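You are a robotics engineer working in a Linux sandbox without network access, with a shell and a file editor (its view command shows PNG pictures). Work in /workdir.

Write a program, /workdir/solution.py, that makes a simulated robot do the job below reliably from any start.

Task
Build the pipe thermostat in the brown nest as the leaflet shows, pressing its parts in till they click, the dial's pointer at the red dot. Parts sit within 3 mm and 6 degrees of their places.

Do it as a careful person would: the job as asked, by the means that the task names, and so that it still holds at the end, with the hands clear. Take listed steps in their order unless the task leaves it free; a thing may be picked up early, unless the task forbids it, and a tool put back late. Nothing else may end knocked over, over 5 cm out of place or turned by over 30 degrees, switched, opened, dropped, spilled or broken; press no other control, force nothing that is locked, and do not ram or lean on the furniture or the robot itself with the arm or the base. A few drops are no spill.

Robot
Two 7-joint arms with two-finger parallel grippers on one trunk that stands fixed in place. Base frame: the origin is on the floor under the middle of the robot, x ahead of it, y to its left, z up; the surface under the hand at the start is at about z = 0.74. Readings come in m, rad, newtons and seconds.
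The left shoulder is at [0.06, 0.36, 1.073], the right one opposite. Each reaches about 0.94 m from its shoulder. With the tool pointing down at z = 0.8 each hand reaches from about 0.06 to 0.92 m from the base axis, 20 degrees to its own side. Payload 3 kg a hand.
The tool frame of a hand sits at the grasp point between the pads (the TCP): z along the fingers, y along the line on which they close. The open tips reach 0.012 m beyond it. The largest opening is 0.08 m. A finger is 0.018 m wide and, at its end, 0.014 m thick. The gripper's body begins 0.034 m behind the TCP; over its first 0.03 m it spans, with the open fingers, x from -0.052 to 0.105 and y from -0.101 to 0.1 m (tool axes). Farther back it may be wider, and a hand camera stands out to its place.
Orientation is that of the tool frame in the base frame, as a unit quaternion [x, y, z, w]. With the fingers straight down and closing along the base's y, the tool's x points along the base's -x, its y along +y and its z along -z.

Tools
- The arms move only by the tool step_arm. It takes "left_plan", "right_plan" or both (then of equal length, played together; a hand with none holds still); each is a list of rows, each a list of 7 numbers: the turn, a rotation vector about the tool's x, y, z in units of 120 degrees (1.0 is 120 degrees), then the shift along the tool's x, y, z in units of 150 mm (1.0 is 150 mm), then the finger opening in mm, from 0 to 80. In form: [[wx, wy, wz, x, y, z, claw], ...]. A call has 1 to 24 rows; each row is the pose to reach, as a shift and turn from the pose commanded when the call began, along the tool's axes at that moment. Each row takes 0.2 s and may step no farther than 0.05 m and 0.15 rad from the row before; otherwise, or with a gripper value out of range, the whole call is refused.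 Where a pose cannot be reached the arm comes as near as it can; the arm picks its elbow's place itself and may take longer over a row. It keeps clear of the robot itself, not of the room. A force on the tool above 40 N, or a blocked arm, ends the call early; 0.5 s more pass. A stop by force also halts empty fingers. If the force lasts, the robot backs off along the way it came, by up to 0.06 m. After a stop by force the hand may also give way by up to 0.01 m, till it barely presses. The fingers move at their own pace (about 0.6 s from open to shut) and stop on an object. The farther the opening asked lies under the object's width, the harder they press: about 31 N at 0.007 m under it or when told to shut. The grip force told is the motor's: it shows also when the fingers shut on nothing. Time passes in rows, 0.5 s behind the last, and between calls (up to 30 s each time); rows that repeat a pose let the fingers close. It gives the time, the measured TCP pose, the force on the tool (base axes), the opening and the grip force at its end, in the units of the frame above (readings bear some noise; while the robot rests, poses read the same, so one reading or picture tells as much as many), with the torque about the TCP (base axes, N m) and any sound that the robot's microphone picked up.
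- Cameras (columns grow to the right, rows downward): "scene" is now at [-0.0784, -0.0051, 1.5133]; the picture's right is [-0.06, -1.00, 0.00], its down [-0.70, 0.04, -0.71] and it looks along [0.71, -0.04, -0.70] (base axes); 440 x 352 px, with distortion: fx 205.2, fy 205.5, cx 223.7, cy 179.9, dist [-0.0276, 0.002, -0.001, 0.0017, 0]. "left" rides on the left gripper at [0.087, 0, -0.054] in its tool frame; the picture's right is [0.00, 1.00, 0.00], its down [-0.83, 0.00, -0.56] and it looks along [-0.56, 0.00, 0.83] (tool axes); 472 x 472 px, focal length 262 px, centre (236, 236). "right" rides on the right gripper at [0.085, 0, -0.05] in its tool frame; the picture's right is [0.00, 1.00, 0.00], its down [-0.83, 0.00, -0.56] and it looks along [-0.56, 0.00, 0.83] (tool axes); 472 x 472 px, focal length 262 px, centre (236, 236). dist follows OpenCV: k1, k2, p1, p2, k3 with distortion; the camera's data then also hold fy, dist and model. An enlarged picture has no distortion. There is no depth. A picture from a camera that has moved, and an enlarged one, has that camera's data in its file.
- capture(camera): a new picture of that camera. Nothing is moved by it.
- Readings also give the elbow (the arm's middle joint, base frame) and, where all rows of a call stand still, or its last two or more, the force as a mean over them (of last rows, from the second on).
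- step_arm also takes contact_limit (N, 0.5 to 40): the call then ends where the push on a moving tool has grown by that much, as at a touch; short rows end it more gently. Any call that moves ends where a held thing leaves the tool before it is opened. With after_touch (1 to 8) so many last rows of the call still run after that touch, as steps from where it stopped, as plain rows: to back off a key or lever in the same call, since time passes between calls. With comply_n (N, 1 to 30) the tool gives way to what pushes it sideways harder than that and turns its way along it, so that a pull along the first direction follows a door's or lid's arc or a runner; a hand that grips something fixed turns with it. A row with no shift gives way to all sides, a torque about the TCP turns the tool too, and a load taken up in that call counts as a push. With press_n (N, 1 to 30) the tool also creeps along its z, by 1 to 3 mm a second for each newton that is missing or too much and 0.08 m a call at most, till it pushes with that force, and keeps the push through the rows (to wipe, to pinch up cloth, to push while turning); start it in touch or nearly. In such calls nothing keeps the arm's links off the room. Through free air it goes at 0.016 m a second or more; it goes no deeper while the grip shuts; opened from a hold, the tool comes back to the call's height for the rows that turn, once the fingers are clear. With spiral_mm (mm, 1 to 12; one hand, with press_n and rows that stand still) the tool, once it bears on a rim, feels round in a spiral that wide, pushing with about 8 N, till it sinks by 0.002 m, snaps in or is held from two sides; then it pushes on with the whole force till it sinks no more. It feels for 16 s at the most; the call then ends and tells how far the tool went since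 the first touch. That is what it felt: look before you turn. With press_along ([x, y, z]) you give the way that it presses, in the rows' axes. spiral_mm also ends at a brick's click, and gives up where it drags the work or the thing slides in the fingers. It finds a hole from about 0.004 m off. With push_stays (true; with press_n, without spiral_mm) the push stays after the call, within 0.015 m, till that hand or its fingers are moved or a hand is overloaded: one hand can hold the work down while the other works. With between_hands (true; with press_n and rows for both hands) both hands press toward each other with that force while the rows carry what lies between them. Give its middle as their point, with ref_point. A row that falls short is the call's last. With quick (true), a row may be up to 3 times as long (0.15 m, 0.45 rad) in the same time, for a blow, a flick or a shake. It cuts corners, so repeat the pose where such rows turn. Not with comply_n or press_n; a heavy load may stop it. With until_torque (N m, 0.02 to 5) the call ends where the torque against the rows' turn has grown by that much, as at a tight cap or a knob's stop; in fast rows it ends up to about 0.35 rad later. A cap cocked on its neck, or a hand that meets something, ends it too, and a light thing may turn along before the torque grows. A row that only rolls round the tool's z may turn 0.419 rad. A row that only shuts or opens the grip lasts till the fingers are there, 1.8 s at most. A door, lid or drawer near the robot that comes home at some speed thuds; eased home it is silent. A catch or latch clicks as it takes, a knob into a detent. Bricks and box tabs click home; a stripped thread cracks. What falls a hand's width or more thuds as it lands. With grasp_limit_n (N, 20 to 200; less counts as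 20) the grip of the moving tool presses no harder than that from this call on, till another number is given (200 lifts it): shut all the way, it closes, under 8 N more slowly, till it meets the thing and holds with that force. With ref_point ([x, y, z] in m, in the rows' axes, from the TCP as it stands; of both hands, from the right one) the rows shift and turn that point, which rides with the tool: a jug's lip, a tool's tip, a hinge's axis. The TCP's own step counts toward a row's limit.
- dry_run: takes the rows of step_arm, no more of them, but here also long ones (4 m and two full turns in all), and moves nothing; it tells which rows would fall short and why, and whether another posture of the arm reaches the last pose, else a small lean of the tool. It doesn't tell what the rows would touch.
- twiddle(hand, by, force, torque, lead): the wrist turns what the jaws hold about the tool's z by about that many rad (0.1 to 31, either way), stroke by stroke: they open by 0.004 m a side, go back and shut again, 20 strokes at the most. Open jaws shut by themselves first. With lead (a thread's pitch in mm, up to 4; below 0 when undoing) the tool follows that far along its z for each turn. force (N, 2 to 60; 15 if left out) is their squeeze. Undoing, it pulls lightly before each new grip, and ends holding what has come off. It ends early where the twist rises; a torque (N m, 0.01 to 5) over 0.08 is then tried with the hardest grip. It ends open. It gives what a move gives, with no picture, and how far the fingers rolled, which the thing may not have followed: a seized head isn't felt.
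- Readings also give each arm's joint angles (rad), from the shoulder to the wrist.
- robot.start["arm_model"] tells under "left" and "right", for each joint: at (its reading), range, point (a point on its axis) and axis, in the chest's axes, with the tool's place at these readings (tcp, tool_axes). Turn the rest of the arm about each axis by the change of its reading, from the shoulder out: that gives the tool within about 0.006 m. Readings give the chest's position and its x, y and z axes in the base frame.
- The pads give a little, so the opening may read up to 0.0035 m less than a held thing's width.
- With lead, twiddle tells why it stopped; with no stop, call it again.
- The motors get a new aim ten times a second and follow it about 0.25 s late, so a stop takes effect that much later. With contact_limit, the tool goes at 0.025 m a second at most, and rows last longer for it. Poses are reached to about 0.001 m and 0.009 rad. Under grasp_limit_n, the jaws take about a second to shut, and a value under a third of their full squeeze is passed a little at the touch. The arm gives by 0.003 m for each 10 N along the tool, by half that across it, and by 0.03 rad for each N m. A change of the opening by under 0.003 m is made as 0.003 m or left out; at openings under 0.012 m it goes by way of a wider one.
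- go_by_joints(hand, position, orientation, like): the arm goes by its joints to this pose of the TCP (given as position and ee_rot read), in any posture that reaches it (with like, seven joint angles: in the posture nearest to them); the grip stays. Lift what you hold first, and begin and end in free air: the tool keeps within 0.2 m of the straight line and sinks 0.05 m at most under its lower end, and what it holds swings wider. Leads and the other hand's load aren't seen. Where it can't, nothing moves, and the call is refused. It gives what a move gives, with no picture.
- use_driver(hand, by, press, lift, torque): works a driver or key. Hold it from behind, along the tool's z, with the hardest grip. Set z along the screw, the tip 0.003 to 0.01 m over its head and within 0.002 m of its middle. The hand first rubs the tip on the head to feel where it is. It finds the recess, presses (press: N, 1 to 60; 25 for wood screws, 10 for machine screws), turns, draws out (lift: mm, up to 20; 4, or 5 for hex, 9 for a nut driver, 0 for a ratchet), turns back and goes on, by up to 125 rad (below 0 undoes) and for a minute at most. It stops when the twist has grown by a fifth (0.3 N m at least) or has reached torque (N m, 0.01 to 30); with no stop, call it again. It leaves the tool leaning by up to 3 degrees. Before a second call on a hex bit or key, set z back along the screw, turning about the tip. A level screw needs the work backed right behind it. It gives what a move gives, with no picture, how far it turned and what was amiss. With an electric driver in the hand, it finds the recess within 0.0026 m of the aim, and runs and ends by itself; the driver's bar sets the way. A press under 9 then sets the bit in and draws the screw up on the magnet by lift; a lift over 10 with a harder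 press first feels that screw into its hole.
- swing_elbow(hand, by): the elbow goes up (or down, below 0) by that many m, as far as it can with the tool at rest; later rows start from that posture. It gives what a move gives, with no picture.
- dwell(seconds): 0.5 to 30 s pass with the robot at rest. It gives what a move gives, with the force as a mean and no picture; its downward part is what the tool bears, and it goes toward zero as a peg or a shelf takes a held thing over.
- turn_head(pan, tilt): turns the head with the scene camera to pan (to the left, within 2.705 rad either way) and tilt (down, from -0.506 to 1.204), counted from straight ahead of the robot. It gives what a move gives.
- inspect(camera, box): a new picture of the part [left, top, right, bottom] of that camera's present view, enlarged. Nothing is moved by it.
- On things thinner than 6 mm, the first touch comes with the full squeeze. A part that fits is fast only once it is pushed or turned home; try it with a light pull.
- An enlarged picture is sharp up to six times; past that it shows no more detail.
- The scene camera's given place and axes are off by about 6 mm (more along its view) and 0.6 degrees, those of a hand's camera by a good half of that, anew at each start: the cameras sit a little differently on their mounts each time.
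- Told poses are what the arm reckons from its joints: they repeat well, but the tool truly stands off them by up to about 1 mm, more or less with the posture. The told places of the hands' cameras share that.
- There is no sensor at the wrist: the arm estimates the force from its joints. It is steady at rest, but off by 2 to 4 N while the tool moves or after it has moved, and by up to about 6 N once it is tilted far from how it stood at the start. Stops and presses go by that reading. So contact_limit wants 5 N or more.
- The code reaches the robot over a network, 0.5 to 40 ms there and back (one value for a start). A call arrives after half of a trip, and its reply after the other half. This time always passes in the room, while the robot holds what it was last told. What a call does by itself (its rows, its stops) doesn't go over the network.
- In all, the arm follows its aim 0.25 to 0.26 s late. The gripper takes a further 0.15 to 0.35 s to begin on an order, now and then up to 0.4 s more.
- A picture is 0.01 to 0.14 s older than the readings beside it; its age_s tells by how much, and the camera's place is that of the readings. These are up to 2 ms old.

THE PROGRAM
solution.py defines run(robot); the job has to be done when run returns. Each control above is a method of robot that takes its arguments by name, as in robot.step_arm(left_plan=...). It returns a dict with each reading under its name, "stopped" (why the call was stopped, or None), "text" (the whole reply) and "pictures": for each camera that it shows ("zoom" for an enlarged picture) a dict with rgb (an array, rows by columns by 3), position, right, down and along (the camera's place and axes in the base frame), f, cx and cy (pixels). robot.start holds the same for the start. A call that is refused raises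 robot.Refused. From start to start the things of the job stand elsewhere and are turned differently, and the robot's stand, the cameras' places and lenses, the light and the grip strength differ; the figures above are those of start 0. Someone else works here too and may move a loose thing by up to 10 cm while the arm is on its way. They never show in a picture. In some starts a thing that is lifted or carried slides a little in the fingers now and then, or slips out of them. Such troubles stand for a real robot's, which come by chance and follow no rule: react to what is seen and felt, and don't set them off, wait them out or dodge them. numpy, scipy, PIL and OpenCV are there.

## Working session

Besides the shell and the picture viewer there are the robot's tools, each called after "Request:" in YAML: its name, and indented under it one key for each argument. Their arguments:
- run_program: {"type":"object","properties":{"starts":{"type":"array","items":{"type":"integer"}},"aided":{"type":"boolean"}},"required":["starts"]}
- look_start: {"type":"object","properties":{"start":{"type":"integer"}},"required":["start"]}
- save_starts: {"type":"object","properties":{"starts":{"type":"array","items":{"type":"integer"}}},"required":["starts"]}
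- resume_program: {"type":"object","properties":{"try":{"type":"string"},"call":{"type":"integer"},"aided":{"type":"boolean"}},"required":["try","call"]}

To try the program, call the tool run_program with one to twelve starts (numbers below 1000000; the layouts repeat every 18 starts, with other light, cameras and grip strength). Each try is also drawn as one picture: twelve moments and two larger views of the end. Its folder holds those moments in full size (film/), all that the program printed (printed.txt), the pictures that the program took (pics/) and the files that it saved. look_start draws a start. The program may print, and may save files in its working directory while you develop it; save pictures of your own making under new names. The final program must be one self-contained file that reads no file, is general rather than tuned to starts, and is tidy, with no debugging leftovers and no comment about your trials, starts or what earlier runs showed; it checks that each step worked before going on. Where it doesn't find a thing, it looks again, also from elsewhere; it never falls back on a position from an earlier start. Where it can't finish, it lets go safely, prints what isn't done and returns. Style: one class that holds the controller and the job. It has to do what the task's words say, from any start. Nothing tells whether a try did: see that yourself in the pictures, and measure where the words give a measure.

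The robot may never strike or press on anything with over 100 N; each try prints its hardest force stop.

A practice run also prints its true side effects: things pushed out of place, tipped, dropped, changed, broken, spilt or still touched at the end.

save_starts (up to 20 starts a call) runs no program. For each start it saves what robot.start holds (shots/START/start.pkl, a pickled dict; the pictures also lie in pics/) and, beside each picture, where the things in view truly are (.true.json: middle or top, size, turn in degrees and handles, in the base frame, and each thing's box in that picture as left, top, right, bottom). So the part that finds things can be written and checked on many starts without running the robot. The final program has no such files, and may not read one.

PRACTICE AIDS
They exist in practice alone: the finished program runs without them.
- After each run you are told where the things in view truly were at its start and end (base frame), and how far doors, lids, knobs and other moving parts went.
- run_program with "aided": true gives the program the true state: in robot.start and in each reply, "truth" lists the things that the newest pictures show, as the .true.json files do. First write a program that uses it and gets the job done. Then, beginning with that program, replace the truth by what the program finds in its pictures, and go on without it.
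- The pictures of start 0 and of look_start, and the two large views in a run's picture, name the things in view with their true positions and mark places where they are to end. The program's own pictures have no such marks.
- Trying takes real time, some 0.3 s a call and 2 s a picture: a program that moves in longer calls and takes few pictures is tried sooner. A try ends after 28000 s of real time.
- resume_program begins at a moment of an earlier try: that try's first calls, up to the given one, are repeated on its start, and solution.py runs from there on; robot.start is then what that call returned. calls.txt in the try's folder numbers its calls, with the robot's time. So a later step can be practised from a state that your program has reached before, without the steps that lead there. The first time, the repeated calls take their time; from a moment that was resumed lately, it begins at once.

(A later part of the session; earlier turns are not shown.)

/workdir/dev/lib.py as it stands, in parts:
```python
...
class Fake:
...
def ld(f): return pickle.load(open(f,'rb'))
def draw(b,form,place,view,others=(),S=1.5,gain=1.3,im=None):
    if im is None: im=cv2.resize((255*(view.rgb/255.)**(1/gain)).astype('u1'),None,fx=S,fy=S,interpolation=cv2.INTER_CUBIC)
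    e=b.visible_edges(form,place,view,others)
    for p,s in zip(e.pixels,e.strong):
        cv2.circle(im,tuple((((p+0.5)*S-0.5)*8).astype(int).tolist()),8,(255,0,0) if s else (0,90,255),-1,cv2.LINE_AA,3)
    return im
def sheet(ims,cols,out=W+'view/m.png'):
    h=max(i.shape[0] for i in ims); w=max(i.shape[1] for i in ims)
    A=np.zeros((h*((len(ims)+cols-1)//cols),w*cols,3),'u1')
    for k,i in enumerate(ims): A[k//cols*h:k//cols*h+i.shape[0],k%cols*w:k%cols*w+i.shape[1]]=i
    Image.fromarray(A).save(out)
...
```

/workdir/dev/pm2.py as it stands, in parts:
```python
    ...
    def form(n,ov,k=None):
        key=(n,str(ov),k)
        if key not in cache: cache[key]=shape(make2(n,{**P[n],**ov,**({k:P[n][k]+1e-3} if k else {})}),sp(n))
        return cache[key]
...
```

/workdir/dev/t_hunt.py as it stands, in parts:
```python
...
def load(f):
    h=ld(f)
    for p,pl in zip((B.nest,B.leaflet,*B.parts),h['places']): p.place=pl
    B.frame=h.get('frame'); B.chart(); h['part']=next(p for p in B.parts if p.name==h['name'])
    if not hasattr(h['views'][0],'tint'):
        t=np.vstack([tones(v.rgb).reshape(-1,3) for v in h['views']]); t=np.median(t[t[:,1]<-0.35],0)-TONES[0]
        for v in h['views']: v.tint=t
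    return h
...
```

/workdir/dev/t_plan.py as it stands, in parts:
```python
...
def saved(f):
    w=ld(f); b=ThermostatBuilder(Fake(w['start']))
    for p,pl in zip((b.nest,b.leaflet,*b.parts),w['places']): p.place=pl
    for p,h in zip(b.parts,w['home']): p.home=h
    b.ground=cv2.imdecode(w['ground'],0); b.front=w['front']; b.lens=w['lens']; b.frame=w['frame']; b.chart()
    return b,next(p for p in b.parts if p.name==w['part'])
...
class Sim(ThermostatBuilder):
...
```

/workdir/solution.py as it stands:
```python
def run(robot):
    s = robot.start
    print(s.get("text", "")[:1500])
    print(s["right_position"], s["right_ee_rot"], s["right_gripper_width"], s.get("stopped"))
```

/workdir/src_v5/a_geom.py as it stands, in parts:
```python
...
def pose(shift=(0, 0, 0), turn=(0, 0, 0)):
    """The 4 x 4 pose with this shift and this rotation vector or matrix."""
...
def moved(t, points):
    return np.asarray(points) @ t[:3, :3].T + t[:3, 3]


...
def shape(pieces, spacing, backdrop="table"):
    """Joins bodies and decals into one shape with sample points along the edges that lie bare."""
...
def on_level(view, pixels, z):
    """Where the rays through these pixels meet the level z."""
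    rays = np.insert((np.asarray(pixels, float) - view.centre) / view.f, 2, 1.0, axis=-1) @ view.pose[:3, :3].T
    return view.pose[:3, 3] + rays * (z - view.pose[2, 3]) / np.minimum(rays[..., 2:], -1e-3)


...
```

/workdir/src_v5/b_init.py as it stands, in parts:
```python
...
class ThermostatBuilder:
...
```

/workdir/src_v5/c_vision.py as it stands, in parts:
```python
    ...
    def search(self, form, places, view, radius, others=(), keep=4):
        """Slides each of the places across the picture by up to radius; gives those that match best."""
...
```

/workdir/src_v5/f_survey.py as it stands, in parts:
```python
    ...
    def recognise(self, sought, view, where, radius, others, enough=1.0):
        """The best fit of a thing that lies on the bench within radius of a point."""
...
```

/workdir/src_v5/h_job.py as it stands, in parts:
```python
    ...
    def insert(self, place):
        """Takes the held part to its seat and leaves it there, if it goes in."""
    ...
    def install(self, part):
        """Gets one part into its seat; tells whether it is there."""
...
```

```bash
cd /workdir && cp dev/final_035.py solution.py; cat dev/proxy.py dev/exp4.py dev/inject.py | head -150; grep -n "left the tool" -A14 runs/031_start8*/log.txt | cut -c1-190 | head -60
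```

```text
# ---- development only
import pickle, time, sys
from PIL import Image
class Proxy:
    def __init__(s, robot):
        s._r=robot; s.start=robot.start; s.Refused=robot.Refused; s.n=0; s.f=open('log.txt','w'); s.truth={}
        s._t(robot.start)
    def _t(s,r):
        for t in r.get('truth') or []: s.truth[t['name']]=t
    def note(s,*a):
        print(*a); print('##',*a,file=s.f,flush=True)
    def __getattr__(s,name):
        def call(**kw):
            s.n+=1
            short={k:(('%d rows last %s'%(len(v),np.round(np.array(v[-1])*[120,120,120,150,150,150,1],1).tolist())) if k.endswith('plan') else np.round(v,3).tolist() if isinstance(v,list) else v) for k,v in kw.items()}
            try: r=getattr(s._r,name)(**kw)
            except s.Refused as e:
                print(s.n,name,short,'REFUSED',e,file=s.f,flush=True); s.n-=1; raise
            s._t(r)
            h=kw.get('hand') or ('left' if 'left_plan' in kw else 'right' if 'right_plan' in kw else None)
            extra=[l for l in r['text'].split('\n') if not l.startswith(('time','left_','right_','chest','head pan','left joints','right joints','stops so','truth'))]
            print(s.n,name,short,'' if h is None or 'time' not in r else '-> t%.1f %s F%s w%.1f g%.0f'%(r['time'],np.round(np.array(r[h+'_position'])*1000,1).tolist(),r[h+'_ft_force'],r[h+'_gripper_width']*1000,r[h+'_finger_force']),'' if name=='inspect' else ' | '.join(extra),file=s.f,flush=True)
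            return r
        return call
def keep(view,name):
    pickle.dump(view,open(name+'.pkl','wb')); Image.fromarray(view.rgb).save(name+'.png')
import traceback, copy
def six(t): return np.round(twist(t)*[1000,1000,1000,57.3,57.3,57.3],2).tolist()
class Dev(ThermostatBuilder):
    k=0; tag=''
    def nm(s,form):
        return next((p.name for p in (s.nest,s.leaflet,*s.parts) if p.form is form),'fingers')
    def fit(s,form,place,views,axes,spread,others=(),reaches=(2.5, 1.5, 0.8, 0.5, 0.5),prior=None):
        r=ThermostatBuilder.fit(s,form,place,views,axes,spread,others,reaches,prior)
        if s.tag and spread is not SLID and spread is not SPUN and reaches[:2]!=(0.8,0.6) and not (s.tag=='look_again' and reaches[0]==1.2):
            f=pose(moved(place,form.middle),axes); name=f'fit{s.robot.n:03d}_{s.k}'; s.k+=1
            s.robot.note(name,s.tag,s.nm(form),'s%.2f n%d'%(r.support,r.seen),six(inverse(f)@r.place@inverse(place)@f))
            pickle.dump(dict(tag=s.tag,name=s.nm(form),place=place,view=views[0],axes=axes,spread=spread,others=[(s.nm(o),p) for o,p in others],widths={h:s.width(h) for h in HANDS},tools={h:s.tool(h) for h in HANDS},found=r),open(name+'.pkl','wb'))
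        elif s.tag and spread is SLID: s.slid.append(r.support)
        return r
    def refit_load(s):
        s.slid=[]; before=s.load.pose if s.load else None
        r=ThermostatBuilder.refit_load(s)
        if s.load and s.holding() and not s.load.move.rough and (s.slid or not r): s.robot.note('slid?',r,'best %.2f'%max(s.slid,default=0),None if before is None else six(s.load.pose@inverse(before)))
        return r
    def recognise(s,sought,view,where,radius,others,enough=1.0):
        tag,s.tag=s.tag,''
        r=ThermostatBuilder.recognise(s,sought,view,where,radius,others,enough); s.tag=tag
        s.robot.note('rec',sought.name,np.round(where,3),round(radius,3),'%.2f'%r.support); return r
    def calibrate(s,hand):
        r=ThermostatBuilder.calibrate(s,hand); s.robot.note('calibrate',hand,r,six(s.lens[hand].on_tool)); return r
    def plan(s,part,*a,**k):
        pickle.dump(dict(places=[p.place for p in (s.nest,s.leaflet,*s.parts)],home=[p.home for p in s.parts],ground=cv2.imencode('.png',s.ground)[1],front=s.front,start={k:v for k,v in s.robot.start.items() if k!='truth'},lens=s.lens,frame=s.frame,part=part.name),open(f'world{s.robot.n:03d}.pkl','wb'))
        m=ThermostatBuilder.plan(s,part,*a,**k)
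        if m is None: s.robot.note('plan',part.name,'NONE',k); return m
        t=part.place@m.grip
        s.robot.note('plan',part.name,m.hand,'w%.0f tilt %.0f yaw %.0f'%(m.width*1000,np.degrees(np.arctan2(t[2,0],-t[2,2])),np.degrees(np.arctan2(-t[0,1],t[1,1]))),'ROUGH' if m.rough else 'bench' if m.ends[0].remaining else 'seat',k); return m
    def travel(s,hand,target,*a,**k):
        r=ThermostatBuilder.travel(s,hand,target,*a,**k)
        if not r: s.robot.note('TRAVEL FAILED',hand,six(target))
        return r
    def survey(s,*a,**k):
        r=ThermostatBuilder.survey(s,*a,**k); s.robot.note('survey',r,[p.name for p in a[0] if p.place is None]); return r
    def fit_fallen(s,part,views,where,radius):
        t=time.time(); r=ThermostatBuilder.fit_fallen(s,part,views,where,radius)
        name=f'hunt{s.robot.n:03d}'; pickle.dump(dict(name=part.name,views=views,where=where,radius=radius,places=[p.place for p in (s.nest,s.leaflet,*s.parts)],frame=s.frame,found=r),open(name+'.pkl','wb'))
        s.robot.note(name,part.name,np.round(where,3),round(radius,3),len(views),'e%.0f'%r.evidence,*(['s%.2f n%d'%(r.support,r.seen),np.round(moved(r.place,part.form.middle),3),'up',np.round(r.place[2,:3],2)] if r.evidence>0 else []),'%.0fs'%(time.time()-t)); return r
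    def hunt(s,part,near):
        s.robot.note('strays',[(np.round(w[:2],3).tolist(),round(float(q),3)) for w,q in s.strays if np.linalg.norm(w[:2]-near[:2])<0.3],'near',np.round(near,3)); return ThermostatBuilder.hunt(s,part,near)
    def adjust(s,part,move):
        s.robot.note('ADJUST',part.name); return ThermostatBuilder.adjust(s,part,move)
    def press_home(s,place):
        hand,part=s.load.hand,s.load.part
        r=ThermostatBuilder.press_home(s,place)
        s.robot.note('pressed',part.name,r,'click' if s.clicked else 'NOCLICK','part in frame',six(inverse(s.seat(part))@s.tool(hand)@s.load.pose)); return r
    def destination(s):
        e=ThermostatBuilder.destination(s); s.robot.note('dest',None if e is None else 'seat' if not e.remaining else np.round(e.place[:3,3],3)); return e
def tagged(name):
    g=getattr(Dev,name)
    def f(s,*a,**k):
        tag,s.tag=s.tag,name
        try: return g(s,*a,**k)
        finally: s.tag=tag
    setattr(Dev,name,f)
for n in ('look_again','refit_load','refit_work','check'): tagged(n)
def run(robot):
    robot=Proxy(robot); robot.note=lambda *a: print('##',*a,file=robot.f,flush=True); s=Dev(robot); t=time.time()
    try: s.build()
    except Exception: print(traceback.format_exc()[-900:])
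    print('home',''.join(str(int(p.home)) for p in s.parts),'%.0fs'%(time.time()-t))
class Inject(Dev):
    CHANCE=dict(base=.45,swit=.45,term=.45,pilo=.45,grom=.5,cove=.5,dial=.9)
    def __init__(s,robot):
        Dev.__init__(s,robot); s.rng=np.random.default_rng(int(abs(np.sum(robot.start['pictures']['left']['rgb'].astype(int)))))
        s.todo={p.name for p in s.parts if s.rng.random()<s.CHANCE[p.name[:4]]}
    def insert(s,place):
        load=s.load; hand=load.hand
        if load.part.name not in s.todo: return Dev.insert(s,place)
        s.todo.discard(load.part.name); mode=s.rng.choice(['hover','low','near','near'])
        t=raised(place@inverse(load.pose),HOVER)
        if mode=='near':
            t2=pose([*s.rng.uniform(-.035,.035,2),s.rng.uniform(0.0,.025)])@t@pose(turn=Z*s.rng.uniform(-.5,.5))
            if not s.travel(hand,t2): s.travel(hand,t)
        else: s.travel(hand,t)
        if not s.holding(): return
        if mode=='low' and s.holding(): s.lower(hand,raised(t,LOW-HOVER+0.006))
        s.robot.note('INJECT',load.part.name,mode)
        s.set_fingers(hand,load.move.opening); s.lift(hand); s.set_fingers(hand,0)
Dev0=Dev
def run(robot):
    robot=Proxy(robot); robot.note=lambda *a: print('##',*a,file=robot.f,flush=True); s=Inject(robot); t=time.time()
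    try: s.build()
    except Exception: print(traceback.format_exc()[-900:])
    print('home',''.join(str(int(p.home)) for p in s.parts),'%.0fs'%(time.time()-t))
runs/031_start85/log.txt:191:127 go_by_joints {'hand': 'left', 'position': [0.59, -0.107, 0.806], 'like': [0.722, 0.827, 0.0, 1.528, -0.0, 0.786, -0.325], 'orientation': [0.5, 0.866, -0.0, 0
runs/031_start85/log.txt-192-## TRAVEL FAILED left [590.0, -107.0, 806.3, 90.01, 155.9, -0.0]
runs/031_start85/log.txt-193-128 step_arm {'left_plan': '7 rows last [0.0, 0.0, 0.0, -0.1, -0.0, -50.0, 0.0]'} -> t212.8 [735.6, 117.2, 855.5] F[-0.1, -1.0, -1.0] w0.0 g28 
runs/031_start85/log.txt-194-129 go_by_joints {'hand': 'left', 'position': [0.4, 0.36, 1.0], 'like': [0.0, -0.562, 0.0, 2.812, -0.0, 0.891, 0.0], 'orientation': [0.0, 1.0, 0.0, 0.0]} -> t215
runs/031_start85/log.txt-195-130 go_by_joints {'hand': 'right', 'position': [0.69, 0.0, 1.03], 'like': [0.508, 0.674, 0.0, 1.173, 0.043, 1.371, 0.498], 'orientation': [0.0, 0.999, 0.0, -0.04
runs/031_start85/log.txt-196-131 step_arm {'right_plan': '5 rows last [0.0, 0.0, 0.0, 0.0, 0.0, 0.0, 14.0]'} -> t221.0 [690.2, 0.2, 1029.8] F[-0.3, -0.3, -0.6] w14.2 g0 
runs/031_start85/log.txt-197-132 capture {'camera': 'right'}  taken
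runs/031_start85/log.txt-198-133 inspect {'camera': 'right', 'box': [394, 183, 472, 261]}  
runs/031_start85/log.txt-199-## rec terminal block [0.779 0.286 0.75 ] 0.022 0.93
runs/031_start85/log.txt-200-## survey True []
runs/031_start85/log.txt-201-## plan terminal block left w18 tilt 0 yaw -178 bench {'direct': True}
runs/031_start85/log.txt-202-134 go_by_joints {'hand': 'right', 'position': [0.4, -0.36, 1.0], 'like': [-0.0, -0.561, 0.0, 2.812, 0.0, 0.891, -0.0], 'orientation': [0.0, 1.0, 0.0, 0.0]} -> t
runs/031_start85/log.txt-203-135 step_arm {'left_plan': '5 rows last [0.0, 0.0, 0.0, 0.0, 0.0, 0.0, 24.0]'} -> t231.9 [399.8, 360.2, 1000.0] F[1.5, -1.1, -0.6] w24.0 g0 
runs/031_start85/log.txt-204-136 go_by_joints {'hand': 'left', 'position': [0.62, 0.329, 0.977], 'like': [0.057, 0.151, -0.002, 2.133, -0.002, 0.858, -1.499], 'orientation': [0.702, 0.712, 0
runs/031_start85/log.txt-205-137 go_by_joints {'hand': 'left', 'position': [0.775, 0.281, 0.809], 'like': [0.111, 0.861, 0.0, 1.455, -0.001, 0.825, -2.996], 'orientation': [1.0, 0.017, 0.001
--
runs/031_start85/log.txt:349:241 go_by_joints {'hand': 'right', 'position': [0.77, -0.025, 0.833], 'like': [0.441, 1.099, 0.0, 0.948, -0.004, 1.096, -1.13], 'orientation': [0.708, -0.706, 0.
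runs/031_start85/log.txt-350-## TRAVEL FAILED right [770.48, -24.67, 832.92, 127.31, -127.04, 0.2]
runs/031_start85/log.txt-351-242 step_arm {'right_plan': '7 rows last [0.0, 0.0, 0.0, 0.5, -0.0, -50.0, 0.0]'} -> t432.9 [632.9, 80.4, 871.7] F[-0.2, 0.7, -0.2] w0.0 g28 
runs/031_start85/log.txt-352-243 go_by_joints {'hand': 'right', 'position': [0.669, 0.043, 0.949], 'like': [0.575, 0.719, 0.008, 1.315, 0.01, 1.145, -1.017], 'orientation': [0.715, -0.699, -
runs/031_start85/log.txt-353-244 go_by_joints {'hand': 'right', 'position': [0.69, 0.0, 1.03], 'like': [0.508, 0.674, 0.0, 1.173, 0.043, 1.371, 0.498], 'orientation': [0.0, 0.999, 0.0, -0.04
runs/031_start85/log.txt-354-245 step_arm {'right_plan': '5 rows last [0.0, 0.0, 0.0, 0.0, 0.0, 0.0, 14.0]'} -> t440.4 [690.1, -0.6, 1029.9] F[-0.7, -0.8, -0.6] w14.1 g0 
runs/031_start85/log.txt-355-246 capture {'camera': 'right'}  taken
runs/031_start85/log.txt-356-247 inspect {'camera': 'right', 'box': [293, 57, 371, 135]}  
runs/031_start85/log.txt-357-## rec pilot light [0.617 0.109 0.75 ] 0.014 0.98
runs/031_start85/log.txt-358-248 inspect {'camera': 'right', 'box': [188, 104, 266, 182]}  
runs/031_start85/log.txt-359-## rec grommet [ 0.669 -0.012  0.75 ] 0.008 0.93
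runs/031_start85/log.txt-360-## survey True []
runs/031_start85/log.txt-361-## plan pilot light left w12 tilt -35 yaw -77 bench {'direct': True}
runs/031_start85/log.txt-362-249 go_by_joints {'hand': 'right', 'position': [0.4, -0.36, 1.0], 'like': [-0.0, -0.561, 0.0, 2.812, 0.0, 0.891, -0.0], 'orientation': [0.0, 1.0, 0.0, 0.0]} -> t
runs/031_start85/log.txt-363-250 step_arm {'left_plan': '5 rows last [0.0, 0.0, 0.0, 0.0, 0.0, 0.0, 18.0]'} -> t451.9 [399.6, 359.6, 1000.1] F[1.0, -0.9, 0.1] w18.9 g0 
--
runs/031_start85/log.txt:440:303 step_arm {'left_plan': '11 rows last [0.0, 0.0, 0.0, 0.0, 0.0, 42.0, 0.0]', 'contact_limit': 8} -> t542.6 [598.8, -0.4, 771.8] F[-0.4, -0.4, -0.6] w0.0 g28 s
runs/031_start85/log.txt-441-304 step_arm {'left_plan': '7 rows last [0.0, 0.0, 0.0, 0.0, -0.0, -50.0, 0.0]'} -> t544.5 [599.0, -0.5, 821.9] F[0.1, -1.3, -0.9] w0.0 g28 
runs/031_start85/log.txt-442-305 go_by_joints {'hand': 'left', 'position': [0.551, 0.213, 0.965], 'like': [0.262, 0.041, 0.035, 2.316, -0.037, 0.785, -1.514], 'orientation': [0.795, 0.607, 0
runs/031_start85/log.txt-443-306 go_by_joints {'hand': 'left', 'position': [0.4, 0.36, 1.0], 'like': [0.0, -0.562, 0.0, 2.812, -0.0, 0.891, 0.0], 'orientation': [0.0, 1.0, 0.0, 0.0]} -> t550
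runs/031_start85/log.txt-444-307 go_by_joints {'hand': 'right', 'position': [0.69, 0.0, 1.03], 'like': [0.508, 0.674, 0.0, 1.173, 0.043, 1.371, 0.498], 'orientation': [0.0, 0.999, 0.0, -0.04
runs/031_start85/log.txt-445-308 step_arm {'right_plan': '5 rows last [0.0, 0.0, 0.0, 0.0, 0.0, 0.0, 14.0]'} -> t555.2 [689.7, 0.0, 1029.4] F[0.9, -0.4, 0.6] w14.2 g0 
runs/031_start85/log.txt-446-309 capture {'camera': 'right'}  taken
runs/031_start85/log.txt-447-310 inspect {'camera': 'right', 'box': [199, 38, 277, 116]}  
runs/031_start85/log.txt-448-## rec grommet [0.598 0.    0.75 ] 0.008 0.92
runs/031_start85/log.txt-449-## survey True []
runs/031_start85/log.txt-450-## plan grommet right w20 tilt -10 yaw -120 seat {'direct': True}
runs/031_start85/log.txt-451-311 step_arm {'right_plan': '5 rows last [0.0, 0.0, 0.0, 0.0, 0.0, 0.0, 26.0]'} -> t558.0 [689.7, 0.0, 1029.4] F[0.9, -0.4, 0.6] w26.2 g0 
runs/031_start85/log.txt-452-312 go_by_joints {'hand': 'right', 'position': [0.656, 0.007, 0.917], 'like': [0.552, 0.695, 0.008, 1.424, -0.032, 1.139, -1.511], 'orientation': [0.862, -0.503,
runs/031_start85/log.txt-453-313 go_by_joints {'hand': 'right', 'position': [0.598, -0.0, 0.815], 'like': [0.605, 0.719, 0.0, 1.67, -0.095, 0.912, -3.524], 'orientation': [0.861, 0.5, -0.075
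runs/031_start85/log.txt-454-314 inspect {'camera': 'right', 'box': [177, 162, 299, 284]}  
--
runs/031_start85/log.txt:540:368 go_by_joints {'hand': 'right', 'position': [0.714, -0.118, 0.828], 'like': [0.356, 0.756, 0.004, 1.598, -0.047, 0.78, -2.0], 'orientation': [0.931, -0.366, 0
runs/031_start85/log.txt-541-## TRAVEL FAILED right [769.4, 9.64, 854.81, -162.23, -67.81, -13.98]
runs/031_start85/log.txt-542-369 step_arm {'right_plan': '7 rows last [0.0, 0.0, 0.0, 6.4, 0.0, -49.6, 0.0]'} -> t648.2 [648.5, -196.0, 864.3] F[-0.5, 0.7, -1.5] w0.0 g28 
runs/031_start85/log.txt-543-370 go_by_joints {'hand': 'right', 'position': [0.69, -0.3, 1.03], 'like': [0.092, 0.34, 0.0, 1.698, 0.009, 1.19, 0.089], 'orientation': [0.0, 0.999, 0.0, -0.044
runs/031_start85/log.txt-544-371 step_arm {'right_plan': '5 rows last [0.0, 0.0, 0.0, 0.0, 0.0, 0.0, 14.0]'} -> t652.3 [690.1, -299.9, 1030.4] F[-0.1, 1.5, -0.8] w14.1 g0 
runs/031_start85/log.txt-545-372 capture {'camera': 'right'}  taken
runs/031_start85/log.txt-546-373 inspect {'camera': 'right', 'box': [0, 71, 186, 257]}  
runs/031_start85/log.txt-547-## rec base shell [ 0.694 -0.545  0.75 ] 0.067 0.07
runs/031_start85/log.txt-548-374 inspect {'camera': 'right', 'box': [0, 123, 126, 249]}  
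runs/031_start85/log.txt-549-## rec base shell [ 0.724 -0.589  0.75 ] 0.031 0.28
runs/031_start85/log.txt-550-## rec dial [ 0.724 -0.589  0.75 ] 0.062 0.70
runs/031_start85/log.txt-551-## rec grommet [ 0.724 -0.589  0.75 ] 0.066 0.57
```

```bash
cd /workdir && cat > dev/bounce.py <<'EOF'
import glob,re,sys,pickle,numpy as np,os
sys.path.insert(0,'/workdir/dev')
rows=[]
for d in sorted(sum([glob.glob('/workdir/runs/'+a+'_*') for a in sys.argv[1:]],[])):
    try: L=open(d+'/log.txt').read().split('\n')
    except: continue
    part=None; prev=None
    for i,l in enumerate(L):
        if l.startswith('## plan'): part=re.match(r'## plan (.*?) (left|right|NONE)',l)[1]
        m=re.search(r'-> t([\d.]+) \[(.*?)\]',l)
        if 'left the tool' in l and m:
            p=np.array(eval('['+m[2]+']'))
            found=None
            for l2 in L[i+1:]:
                if l2.startswith('## plan'): break
                r=re.match(r'## rec %s \[(.*?)\] \S+ (\S+)'%part,l2)
                if r and float(r[2])>0.72: found=np.array(r[1].split(),float)*1000
                r=re.match(r'## hunt\d+ %s .* s(\S+) n\d+ \[(.*?)\]'%part,l2)
                if r and float(r[1])>0.4: found=np.array(r[2].split(),float)*1000
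            tgt=re.search(r"'position': \[(.*?)\]",l)
            print(d[14:],part[:8].ljust(8),l.split()[1][:4],'from',np.round(prev).astype(int),'end',np.round(p).astype(int),'tgt',None if not tgt else np.round(np.array(eval('['+tgt[1]+']'))*1000).astype(int),'found',None if found is None else np.round(found[:2]).astype(int),'dist',None if found is None else int(np.linalg.norm(found[:2]-p[:2])))
        if m: prev=np.array(eval('['+m[2]+']'))
EOF
python dev/bounce.py 021 022 027 028 029 030 031 032 | cut -c1-150
```

```text
022_start40 terminal go_b from [599  63 818] end [688  20 824] tgt [770 -48 832] found [683  32] dist 12
022_start40 pilot li go_b from [ 807 -231  835] end [ 790 -185  830] tgt [593  71 848] found [ 752 -172] dist 40
022_start41 base she go_b from [804 201 818] end [793 153 821] tgt [770  84 824] found None dist None
022_start44 dial     go_b from [ 784 -343  806] end [ 794 -110  836] tgt [769  10 853] found None dist None
022_start45 switch   step from [626 -84 766] end [626 -84 794] tgt None found [626 -86] dist 1
022_start45 pilot li go_b from [591  12 817] end [655  53 821] tgt [690  81 823] found [630  64] dist 27
022_start45 pilot li go_b from [594   5 835] end [588  10 829] tgt [570  17 820] found [647 -43] dist 79
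022_start47 terminal step from [597 -12 810] end [597 -12 788] tgt None found [597 -27] dist 14
022_start47 terminal go_b from [693 -13 826] end [761 -42 833] tgt [769 -48 834] found [858 -99] dist 112
022_start47 dial     go_b from [ 668 -214  806] end [ 731 -130  823] tgt [769  10 854] found [ 722 -143] dist 15
027_start48 switch   step from [ 616 -184  769] end [ 616 -185  815] tgt None found [ 618 -184] dist 2
027_start48 pilot li go_b from [ 751 -202  798] end [ 630 -185  804] tgt [ 618 -184  806] found [ 621 -252] dist 67
027_start48 cover    step from [ 671 -338  763] end [ 672 -338  814] tgt None found [ 670 -335] dist 2
027_start50 base she go_b from [613  42 812] end [691  35 816] tgt [697  34 816] found [684  33] dist 6
027_start52 base she go_b from [739 411 843] end [663 454 844] tgt [649 460 843] found None dist None
027_start53 base she step from [811 207 762] end [811 207 798] tgt None found [806 207] dist 4
027_start54 base she go_b from [738 210 812] end [771 -10 823] tgt [771 -15 824] found None dist None
027_start55 base she go_b from [668 365 812] end [684 344 813] tgt [745 234 817] found [679 350] dist 8
027_start55 pilot li go_b from [ 563 -183  835] end [611 -81 814] tgt [571  94 847] found [ 643 -122] dist 52
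028_start59 switch   go_b from [636  46 811] end [604  17 812] tgt [602  15 813] found [626   1] dist 27
028_start59 cover    step from [ 715 -116  764] end [ 714 -116  809] tgt None found [ 720 -121] dist 7
028_start59 cover    step from [790  88 816] end [788  88 825] tgt None found [780  89] dist 8
028_start59 cover    step from [787  85 816] end [786  88 832] tgt None found [790  91] dist 4
028_start60 switch   go_b from [790 354 806] end [596 -54 808] tgt [596 -53 807] found [605 -41] dist 15
028_start60 terminal go_b from [600 -79 806] end [603 -80 808] tgt [603 -78 810] found [657 -92] dist 55
028_start61 switch   step from [844  45 760] end [844  45 810] tgt None found [872  49] dist 28
028_start61 cover    go_b from [718 115 820] end [697  96 857] tgt [604  33 920] found [695 105] dist 8
028_start70 base she go_b from [785 410 813] end [720 450 815] tgt [689 465 814] found [720 451] dist 1
028_start70 base she step from [721 444 765] end [721 444 810] tgt None found [720 450] dist 5
028_start70 switch   go_b from [658 168 808] end [651  96 807] tgt [646  67 807] found [690  29] dist 77
028_start70 switch   step from [688  25 769] end [688  25 810] tgt None found [694   1] dist 24
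028_start70 switch   step from [672 197 769] end [671 197 820] tgt None found [672 198] dist 1
028_start70 switch   step from [672 198 767] end [672 198 818] tgt None found [692 178] dist 28
029_start63 cover    go_b from [759 -54 844] end [780  74 853] tgt [771 184 862] found [775  62] dist 13
029_start63 cover    step from [775  62 769] end [777  57 819] tgt None found [786  56] dist 9
029_start68 terminal go_b from [614 129 801] end [612 124 803] tgt [592  93 810] found [637  34] dist 93
029_start69 base she step from [798 370 763] end [798 369 799] tgt None found [793 368] dist 5
029_start69 pilot li go_b from [632  50 805] end [626  48 806] tgt [619  46 808] found [589  50] dist 36
029_start71 switch   go_b from [605  -1 818] end [655  -8 823] tgt [770  10 833] found [631  -7] dist 23
029_start71 terminal go_b from [770 339 806] end [684 104 808] tgt [599   0 806] found [706 190] dist 88
029_start71 terminal go_b from [702 181 842] end [598 -11 839] tgt [599 -12 840] found [ 567 -113] dist 106
029_start71 pilot li go_b from [596   1 820] end [692   2 826] tgt [770 -25 834] found [675 -22] dist 29
029_start73 grommet  go_b from [671 153 866] end [621 194 850] tgt [606 205 844] found [595 215] dist 33
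029_start73 grommet  step from [601  74 764] end [600  74 815] tgt None found [599  74] dist 1
029_start74 pilot li go_b from [605  76 835] end [612  38 831] tgt [613  25 833] found [706 -41] dist 122
029_start74 dial     go_b from [688  79 843] end [653  48 826] tgt [598  -5 806] found [644  49] dist 9
030_start77 switch   step from [607 102 770] end [607 102 808] tgt None found [618 105] dist 10
030_start77 terminal go_b from [830 232 808] end [695 204 807] tgt [605 204 806] found [746 236] dist 60
030_start77 grommet  go_b from [738  -1 825] end [764  26 831] tgt [770  33 833] found [754 -10] dist 37
030_start82 terminal go_b from [627 222 848] end [733 115 858] tgt [736 111 858] found [699 124] dist 35
030_start82 cover    step from [622  67 764] end [622  67 814] tgt None found [625  59] dist 8
030_start84 terminal step from [815 204 762] end [814 203 806] tgt None found [809 202] dist 5
030_start84 terminal step from [597   0 768] end [598   0 818] tgt None found [595   3] dist 4
030_start84 pilot li go_b from [604   6 848] end [604   7 823] tgt [605   7 817] found [557  13] dist 47
030_start84 pilot li go_b from [597   1 820] end [701   0 826] tgt [769 -25 833] found [667  17] dist 38
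031_start85 terminal go_b from [786 355 806] end [739 125 802] tgt [ 590 -107  806] found [779 286] dist 165
031_start85 pilot li go_b from [591  96 819] end [634  81 822] tgt [770 -25 833] found [617 109] dist 33
031_start85 grommet  step from [599   0 806] end [599   0 772] tgt None found [598   0] dist 0
031_start85 dial     go_b from [ 606 -233  807] end [ 648 -194  814] tgt [ 714 -118  828] found [ 652 -208] dist 14
031_start87 switch   go_b from [605 187 815] end [604 180 814] tgt [602 130 810] found [588 177] dist 15
031_start96 terminal go_b from [709 297 818] end [709 297 849] tgt [710 297 848] found [719 291] dist 11
031_start96 terminal go_b from [718 292 848] end [753 211 853] tgt [770  52 862] found [750 209] dist 3
031_start96 terminal step from [770  52 831] end [771  52 806] tgt None found [770  51] dist 1
031_start97 switch   go_b from [844  45 810] end [842  53 808] tgt [763 191 802] found [851  29] dist 25
031_start97 cover    step from [ 819 -381  764] end [ 818 -381  811] tgt None found [ 828 -387] dist 11
032_start101 pilot li step from [598   1 769] end [598   0 820] tgt None found [591  21] dist 22
032_start103 base she go_b from [765 210 812] end [771  -9 825] tgt [771 -14 824] found [779   9] dist 19
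032_start103 terminal go_b from [670  30 818] end [657  42 816] tgt [590  83 810] found [656 163] dist 121
032_start107 terminal go_b from [770 340 806] end [656  66 807] tgt [598   0 806] found [678 116] dist 54
032_start99 terminal go_b from [875 130 807] end [795 -29 803] tgt [ 584 -258  807] found None dist None
032_start99 base she go_b from [652 287 812] end [746 223 826] tgt [795 163 841] found [732 230] dist 15
032_start99 switch   step from [881 258 756] end [881 258 794] tgt None found [892 256] dist 11
032_start99 pilot li go_b from [629 186 834] end [620  96 834] tgt [621  96 835] found [647 134] dist 46
032_start99 cover    go_b from [634 135 839] end [632   9 874] tgt [632   8 875] found [617 -60] dist 70
```

```bash
cd /workdir && python - <<'EOF'
import glob,re,numpy as np
out=[]
for d in sorted(glob.glob('runs/0[23]*_start*')):
    try: L=open(d+'/log.txt').read().split('\n')
    except: continue
    ny=None
    for l in L:
        r=re.match(r'## rec (.*?) \[(.*?)\] (\S+) (\S+)',l)
        if not r: continue
        p=np.array(r[2].split(),float)
        if r[1]=='nest' and float(r[4])>0.7: ny=p[1]
        if ny is not None and p[1]<ny-0.47 and float(r[4])>0.6: out.append((float(r[4]),d[5:],r[1],p[:2].tolist(),round(p[1]-ny,2)))
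for o in sorted(out,reverse=True)[:25]: print(o)
print(len(out))
EOF
grep -h "## dest \[" runs/03[12]_*/log.txt runs/029*/log.txt | awk '{gsub(/\[/,"");print $3}' | sort -n | awk '{a[NR]=$1} END{print NR, a[1],a[int(NR*.1)],a[int(NR*.25)],a[int(NR*.5)],a[int(NR*.75)],a[int(NR*.9)],a[NR]}'; python - <<'EOF'
import pickle,glob,sys
sys.path.insert(0,'/workdir/dev')
for f in sorted(glob.glob('/workdir/runs/031_*/world0[23]*.pkl'))[:12]:
    w=pickle.load(open(f,'rb')); print(round(w['front'],3),end=' ')
EOF
```

```text
(0.92, '032_start107', 'terminal block', [0.723, -0.589], np.float64(-0.57))
(0.81, '032_start100', 'terminal block', [0.728, -0.583], np.float64(-0.62))
(0.75, '032_start101', 'terminal block', [0.721, -0.587], np.float64(-0.57))
(0.75, '030_start80', 'grommet', [0.723, -0.589], np.float64(-0.57))
(0.7, '031_start85', 'dial', [0.724, -0.589], np.float64(-0.57))
(0.67, '032_start101', 'dial', [0.723, -0.587], np.float64(-0.57))
(0.67, '032_start101', 'dial', [0.722, -0.588], np.float64(-0.57))
(0.66, '027_start48', 'pilot light', [0.726, -0.589], np.float64(-0.57))
(0.64, '032_start104', 'grommet', [0.731, -0.584], np.float64(-0.62))
(0.63, '030_start82', 'terminal block', [0.732, -0.586], np.float64(-0.62))
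(0.63, '022_start40', 'pilot light', [0.727, -0.588], np.float64(-0.57))
(0.62, '029_start67', 'terminal block', [0.738, -0.59], np.float64(-0.57))
(0.61, '022_start40', 'grommet', [0.729, -0.587], np.float64(-0.57))
(0.61, '021_start37', 'terminal block', [0.727, -0.58], np.float64(-0.66))
14
219 0.573 0.588 0.59 0.598 0.605 0.638 0.709
0.54 0.54 0.54 0.538 0.538 0.54 0.54 0.542 0.538 0.54 
```

```bash
cd /workdir && grep -n "0.723 -0.589" -B6 -A14 runs/032_start107/log.txt | cut -c1-170 | head -60; cat dev/t_plan.py; cat dev/lib.py | head -60
```

```text
26-## rec terminal block [0.769 0.327 0.75 ] 0.013 0.76
27-17 inspect {'camera': 'right', 'box': [107, 220, 185, 298]}  
28-## rec grommet [ 0.838 -0.141  0.75 ] 0.011 0.99
29-18 go_by_joints {'hand': 'right', 'position': [0.69, -0.3, 1.03], 'like': [0.093, 0.34, 0.0, 1.699, 0.009, 1.19, 0.089], 'orientation': [0.0, 0.999, 0.0, -0.044]} -> t
30-19 capture {'camera': 'right'}  taken
31-20 inspect {'camera': 'right', 'box': [0, 127, 124, 251]}  
32:## rec dial [ 0.723 -0.589  0.75 ] 0.061 0.29
33:## rec terminal block [ 0.723 -0.589  0.75 ] 0.063 0.92
34-21 inspect {'camera': 'right', 'box': [136, 210, 214, 288]}  
35-## rec dial [ 0.82  -0.392  0.75 ] 0.011 0.88
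36-22 go_by_joints {'hand': 'right', 'position': [0.4, -0.36, 1.0], 'like': [-0.0, -0.561, 0.0, 2.813, -0.0, 0.89, -0.0], 'orientation': [0.0, 1.0, 0.0, 0.0]} -> t27.4 [3
37-23 go_by_joints {'hand': 'left', 'position': [0.69, 0.3, 1.03], 'like': [0.093, 0.34, 0.0, 1.699, 0.009, 1.19, 0.089], 'orientation': [0.0, 0.999, 0.0, -0.044]} -> t29
38-24 step_arm {'left_plan': '5 rows last [0.0, 0.0, 0.0, 0.0, 0.0, 0.0, 14.0]'} -> t32.0 [690.2, 299.9, 1030.1] F[-0.5, 0.2, -0.1] w14.3 g0 
39-25 capture {'camera': 'left'}  taken
40-26 inspect {'camera': 'left', 'box': [222, 176, 300, 254]}  
41-## rec terminal block [0.77  0.339 0.75 ] 0.016 0.92
42-## survey True []
43-## plan base shell left w45 tilt -10 yaw -163 seat {'direct': True}
44-27 step_arm {'left_plan': '5 rows last [0.0, 0.0, 0.0, 0.0, 0.0, 0.0, 57.4]'} -> t35.4 [690.2, 299.9, 1030.1] F[-0.5, 0.1, -0.1] w57.7 g0 
45-28 go_by_joints {'hand': 'left', 'position': [0.78, 0.255, 0.938], 'like': [0.116, 0.784, 0.024, 1.217, 0.036, 1.26, -1.293], 'orientation': [0.648, 0.759, -0.054, -0.
46-29 go_by_joints {'hand': 'left', 'position': [0.812, 0.208, 0.813], 'like': [0.18, 1.229, 0.0, 0.734, 0.082, 1.333, -2.692], 'orientation': [0.985, 0.146, -0.085, 0.01
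47-30 inspect {'camera': 'left', 'box': [84, 81, 384, 381]}  
from lib import *
def world(k):
    d=glob.glob(W+f'runs/01[34]_start{k}')[0]; w=ld(d+'/world.pkl'); b=ThermostatBuilder(Fake(w[3]))
    for p,pl in zip((b.nest,b.leaflet,*b.parts),w[0]): p.place=pl
    b.ground,b.front=w[1],w[2]; b.state=w[5]
    thin=(b.ground==CLUTTER)&(map_grid()[...,1]>-0.42); b.ground[thin]=BARE
    if k==34:
        for i,n in ((2,'white terminal block'),(4,'black cable grommet')):
            p=b.parts[i]; t=w[4][n]; p.place=resting(p.form,p.rests[0],t['centre'],t['yaw']*DEG)
    return b
def saved(f):
    w=ld(f); b=ThermostatBuilder(Fake(w['start']))
    for p,pl in zip((b.nest,b.leaflet,*b.parts),w['places']): p.place=pl
    for p,h in zip(b.parts,w['home']): p.home=h
    b.ground=cv2.imdecode(w['ground'],0); b.front=w['front']; b.lens=w['lens']; b.frame=w['frame']; b.chart()
    return b,next(p for p in b.parts if p.name==w['part'])
def desc(t): return '%d/%d'%(np.degrees(np.arctan2(t[2,0],-t[2,2])).round(),np.degrees(np.arctan2(-t[0,1],t[1,1])).round())
class Sim(ThermostatBuilder):
    def carry(s,p,m):
        s.load=Record(hand=m.hand,part=p,pose=inverse(m.grip),move=m,origin=p.place); src=p.place@m.grip; p.place=None
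        e=s.destination(); s.load=None
        s.line+=' [%s %s w%.0f %s>%s %s]'%(p.name[:3],m.hand[0],m.width*1000,desc(src),desc(e.place@m.grip),'ROUGH' if m.rough else '' if e.remaining else 'SEAT')
        p.place=e.place; p.home=not e.remaining
    def survey(s,*a): s.line+=' STUCK '+a[0][0].name; return False
if __name__=='__main__':
  for k in map(int,sys.argv[1:]):
    b=world(k); b.__class__=Sim; b.line=f'{k}:'; t0=time.time()
    ok=all(b.install(p) for p in b.parts)
    print(b.line,ok,'%.0fs'%(time.time()-t0),flush=True)
import sys,pickle,glob,time,os
from PIL import Image
W='/workdir/'
SRC=['a_geom','a_parts','b_init','d_arm','c_vision']
def source(extra=()):
    names=sorted(f for f in os.listdir(W+'src') if f.endswith('.py'))
    out=''
    for n in names:
        t=open(W+'src/'+n).read()
        out+=('\n\n' if n=='b_init.py' else '\n' if n>'b_init.py' and not n.startswith('z') else '')+t
    return out
exec(source())
class Fake:
    class Refused(Exception): pass
    def __init__(s,start): s.start=start
def rdir(k): return glob.glob(W+f'runs/01[01]_start{k}')[0]
def ld(f): return pickle.load(open(f,'rb'))
def draw(b,form,place,view,others=(),S=1.5,gain=1.3,im=None):
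    if im is None: im=cv2.resize((255*(view.rgb/255.)**(1/gain)).astype('u1'),None,fx=S,fy=S,interpolation=cv2.INTER_CUBIC)
    e=b.visible_edges(form,place,view,others)
    for p,s in zip(e.pixels,e.strong):
        cv2.circle(im,tuple((((p+0.5)*S-0.5)*8).astype(int).tolist()),8,(255,0,0) if s else (0,90,255),-1,cv2.LINE_AA,3)
    return im
def sheet(ims,cols,out=W+'view/m.png'):
    h=max(i.shape[0] for i in ims); w=max(i.shape[1] for i in ims)
    A=np.zeros((h*((len(ims)+cols-1)//cols),w*cols,3),'u1')
    for k,i in enumerate(ims): A[k//cols*h:k//cols*h+i.shape[0],k%cols*w:k%cols*w+i.shape[1]]=i
    Image.fromarray(A).save(out)
np.set_printoptions(suppress=True,linewidth=200)
```

```bash
cd /workdir && ls runs/032_start107/pics | head -40 | grep png | tr '\n' ' '; cat > dev/t_fp.py <<'EOF'
from lib import *
import json
def view_of(f):
    j=json.load(open(f[:-4]+'.json'))
    axes=Rotation.from_matrix(np.c_[j['right'],j['down'],j['along']]).as_matrix()
    return Record(rgb=np.array(Image.open(f).convert('RGB')),pose=pose(j['position'],axes),f=j['f'],centre=np.array([j['cx'],j['cy']])-0.5,tint=np.zeros(3))
ims=[]
for run,name in (('032_start107','terminal block'),('032_start100','terminal block'),('030_start80','grommet'),('031_start85','dial')):
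    w=ld(sorted(glob.glob(W+f'runs/{run}/world*.pkl'))[0]); b=ThermostatBuilder(Fake(w['start']))
    p=next(p for p in b.parts if p.name==name)
    best=None
    for f in sorted(glob.glob(W+f'runs/{run}/pics/*_zoom.png')):
        v=view_of(f); c=on_level(v,[v.rgb.shape[1]/2,v.rgb.shape[0]/2],0.75)
        if abs(v.pose[1,3]+0.3)<0.02 and v.pose[2,3]>1.0 and np.linalg.norm(c[:2]-[0.72,-0.588])<0.06:
            p.near=None if run=='032_start107' else c
            r=b.recognise(p,v,np.array([0.723,-0.589,0.75]),0.063,[],0.9)
            if best is None or r.support>best[0].support: best=(r,v,f)
    r,v,f=best; print(run,f[-12:],r.support,r.seen,moved(r.place,p.form.middle))
    ims.append(draw(b,p.form,r.place,v,S=1.0))
sheet(ims,2)
EOF
cd dev && python t_fp.py
```

```text
000_left.png 000_right.png 000_scene.png 001_left.png 003_zoom.png 004_zoom.png 005_right.png 006_zoom.png 007_zoom.png 012_right.png 013_zoom.png 014_zoom.png 015_zoom.png 016_zoom.png 017_zoom.png 018_zoom.png 020_zoom.png 022_right.png 023_zoom.png 024_zoom.png 032_start107 454_zoom.png 0.6457332742625269 29 [ 0.76124151 -0.6532534   0.75096852]Traceback (most recent call last):
  File "/workdir/dev/t_fp.py", line 18, in <module>
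    r,v,f=best; print(run,f[-12:],r.support,r.seen,moved(r.place,p.form.middle))
    ^^^^^
TypeError: cannot unpack non-iterable NoneType object
```

View /workdir/view/m.png

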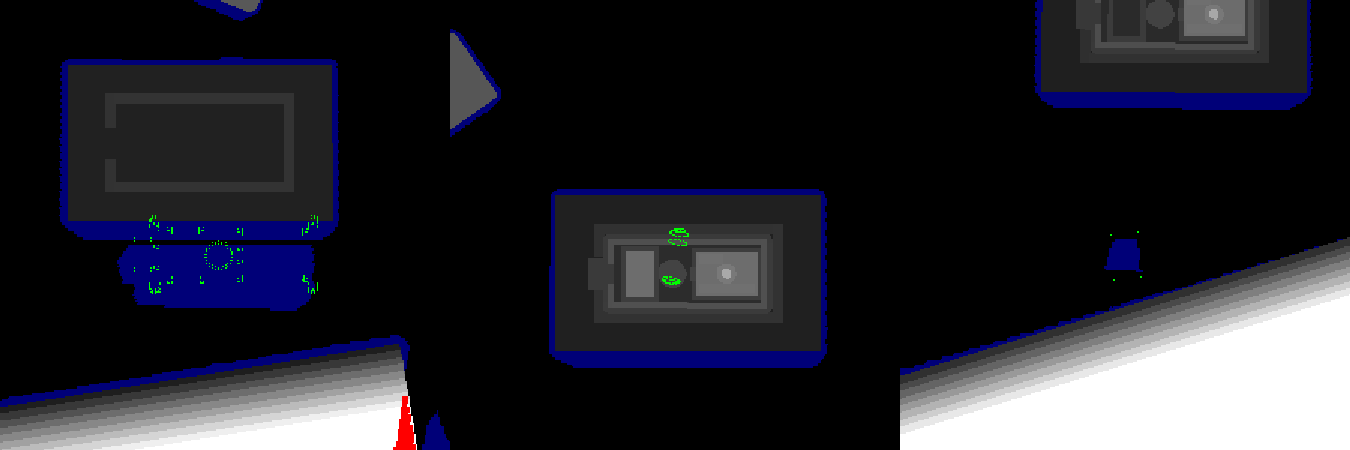

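```bash
cd /workdir/dev && python - <<'EOF'
s=open('t_fp.py').read()
s=s.replace("    r,v,f=best;","    if best is None: continue\n    r,v,f=best;")
s=s.replace("abs(v.pose[1,3]+0.3)<0.02 and v.pose[2,3]>1.0 and np.linalg.norm(c[:2]-[0.72,-0.588])<0.06","v.pose[2,3]>1.0 and np.linalg.norm(c[:2]-[0.72,-0.588])<0.08")
s=s.replace("            if best is None or","            print(f[-12:],round(r.support,2),getattr(r,'seen',0))\n            if best is None or")
open('t_fp.py','w').write(s)
EOF
python t_fp.py
```

```text
023_zoom.png 0.61 44
061_zoom.png 0.54 45
261_zoom.png 0.58 58
353_zoom.png 0.53 71
354_zoom.png 0.14 104
454_zoom.png 0.65 29
455_zoom.png 0.12 236
032_start107 454_zoom.png 0.6457332742625269 29 [ 0.76124151 -0.6532534   0.75096852]
024_zoom.png 0.79 52
032_start100 024_zoom.png 0.7924429086538461 52 [ 0.75205047 -0.64230791  0.74907452]
024_zoom.png 0.58 87
280_zoom.png 0.67 25
281_zoom.png 0.79 21
331_zoom.png 0.57 97
030_start80 281_zoom.png 0.7904675801595052 21 [ 0.74679386 -0.64375733  0.74958126]
024_zoom.png 0.34 80
421_zoom.png 0.67 29
424_zoom.png 0.19 30
464_zoom.png 0.28 75
465_zoom.png 0.18 85
503_zoom.png 0.33 77
504_zoom.png 0.17 75
031_start85 421_zoom.png 0.6697538967790275 29 [ 0.75847983 -0.6552815   0.74765716]
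```

View /workdir/view/m.png

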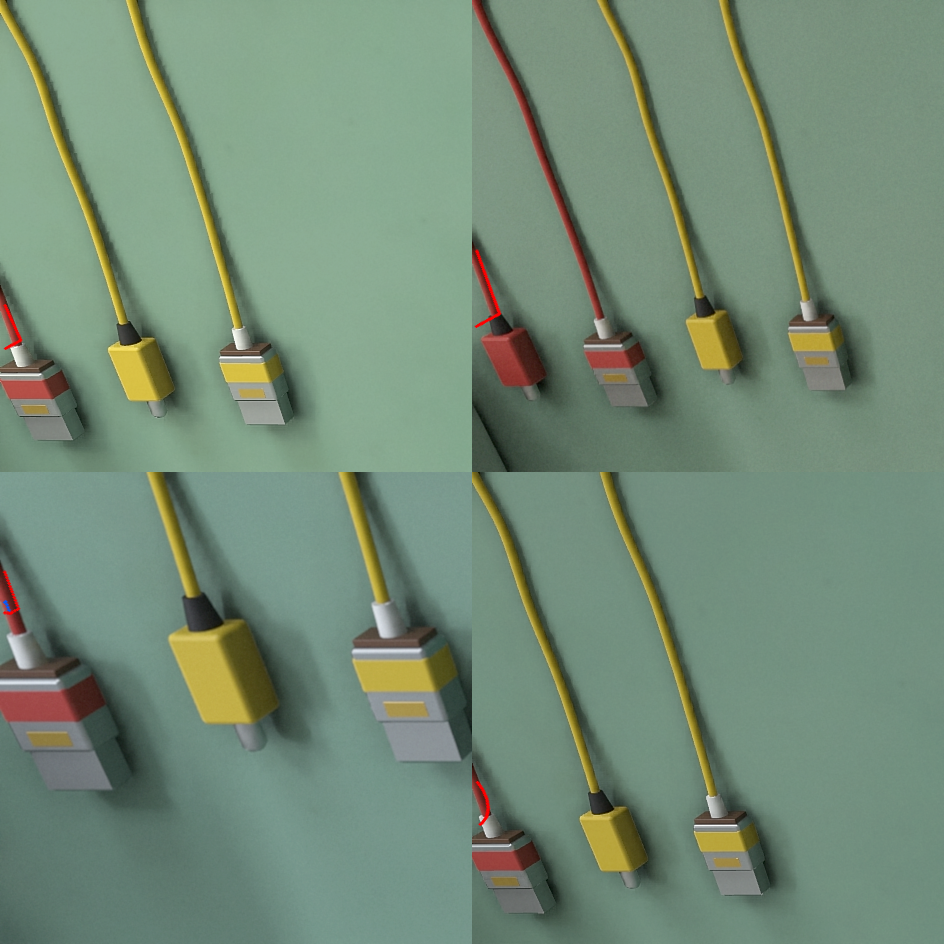

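```bash
cd /workdir/dev && cat > t_spots.py <<'EOF'
from t_plan import *
import collections
class Sim2(Sim):
    def carry(s,p,m):
        src=p.place; Sim.carry(s,p,m); s.n+=1
        if not p.home: s.xs.append(moved(p.place,p.form.middle)[0])
if __name__=='__main__':
  tot=0; xs=[]
  for run in sys.argv[1:]:
    for d in sorted(glob.glob(W+f'runs/{run}_start*')):
      b,_=saved(sorted(glob.glob(d+'/world*.pkl'))[0]); b.__class__=Sim2; b.line=d[-8:]; b.n=0; b.xs=[]; t0=time.time()
      if any(p.place is None for p in b.parts): print(d,'skip'); continue
      ok=all(b.install(p) for p in b.parts); tot+=b.n; xs+=b.xs
      print(d[-8:],ok,b.n,'ROUGH' if 'ROUGH' in b.line else '',np.round(b.xs,3),'%.0fs'%(time.time()-t0),flush=True)
  print('carries',tot,'x percentiles',np.percentile(xs,[0,10,25,50,75,90]).round(3))
EOF
(timeout 560 python t_spots.py 031 > /tmp/old_031.txt &  timeout 560 python t_spots.py 032 > /tmp/old_032.txt; wait); cat /tmp/old_031.txt /tmp/old_032.txt
```

```text
_start85 True 13  [0.62  0.605 0.59  0.59  0.59  0.59 ] 32s
_start86 True 12  [0.603 0.603 0.59  0.59  0.59 ] 28s
_start87 True 13  [0.603 0.603 0.59  0.59  0.59  0.598] 31s
_start89 True 11  [0.604 0.598 0.598 0.598] 25s
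_start90 True 10  [0.605 0.605 0.598] 19s
_start91 True 12  [0.598 0.601 0.597 0.597 0.597] 33s
_start92 True 12  [0.601 0.601 0.588 0.588 0.588] 32s
_start93 True 12  [0.603 0.598 0.598 0.598 0.598] 31s
_start94 True 11  [0.603 0.603 0.598 0.598] 25s
_start95 True 13  [0.589 0.605 0.606 0.592 0.6   0.592] 36s
_start96 True 13  [0.603 0.603 0.709 0.709 0.603 0.603] 32s
_start97 True 11  [0.604 0.604 0.591 0.591] 27s
carries 143 x percentiles [0.588 0.59  0.591 0.598 0.603 0.605]
start100 True 13  [0.604 0.604 0.591 0.591 0.59  0.59 ] 33s
start101 True 12  [0.603 0.598 0.598 0.598 0.598] 30s
start102 True 12  [0.605 0.605 0.6   0.62  0.6  ] 27s
start103 True 13  [0.62  0.603 0.59  0.591 0.591 0.591] 35s
start104 True 12  [0.604 0.604 0.591 0.591 0.591] 30s
start105 True 13  [0.602 0.602 0.589 0.589 0.589 0.598] 31s
start106 True 16  [0.684 0.652 0.652 0.639 0.639 0.639 0.647 0.681 0.681] 40s
start107 True 11  [0.604 0.599 0.599 0.599] 26s
_start98 True 13  [0.606 0.606 0.622 0.594 0.594 0.594] 35s
_start99 True 12  [0.588 0.601 0.601 0.591 0.589] 29s
carries 127 x percentiles [0.588 0.59  0.591 0.6   0.605 0.642]
```

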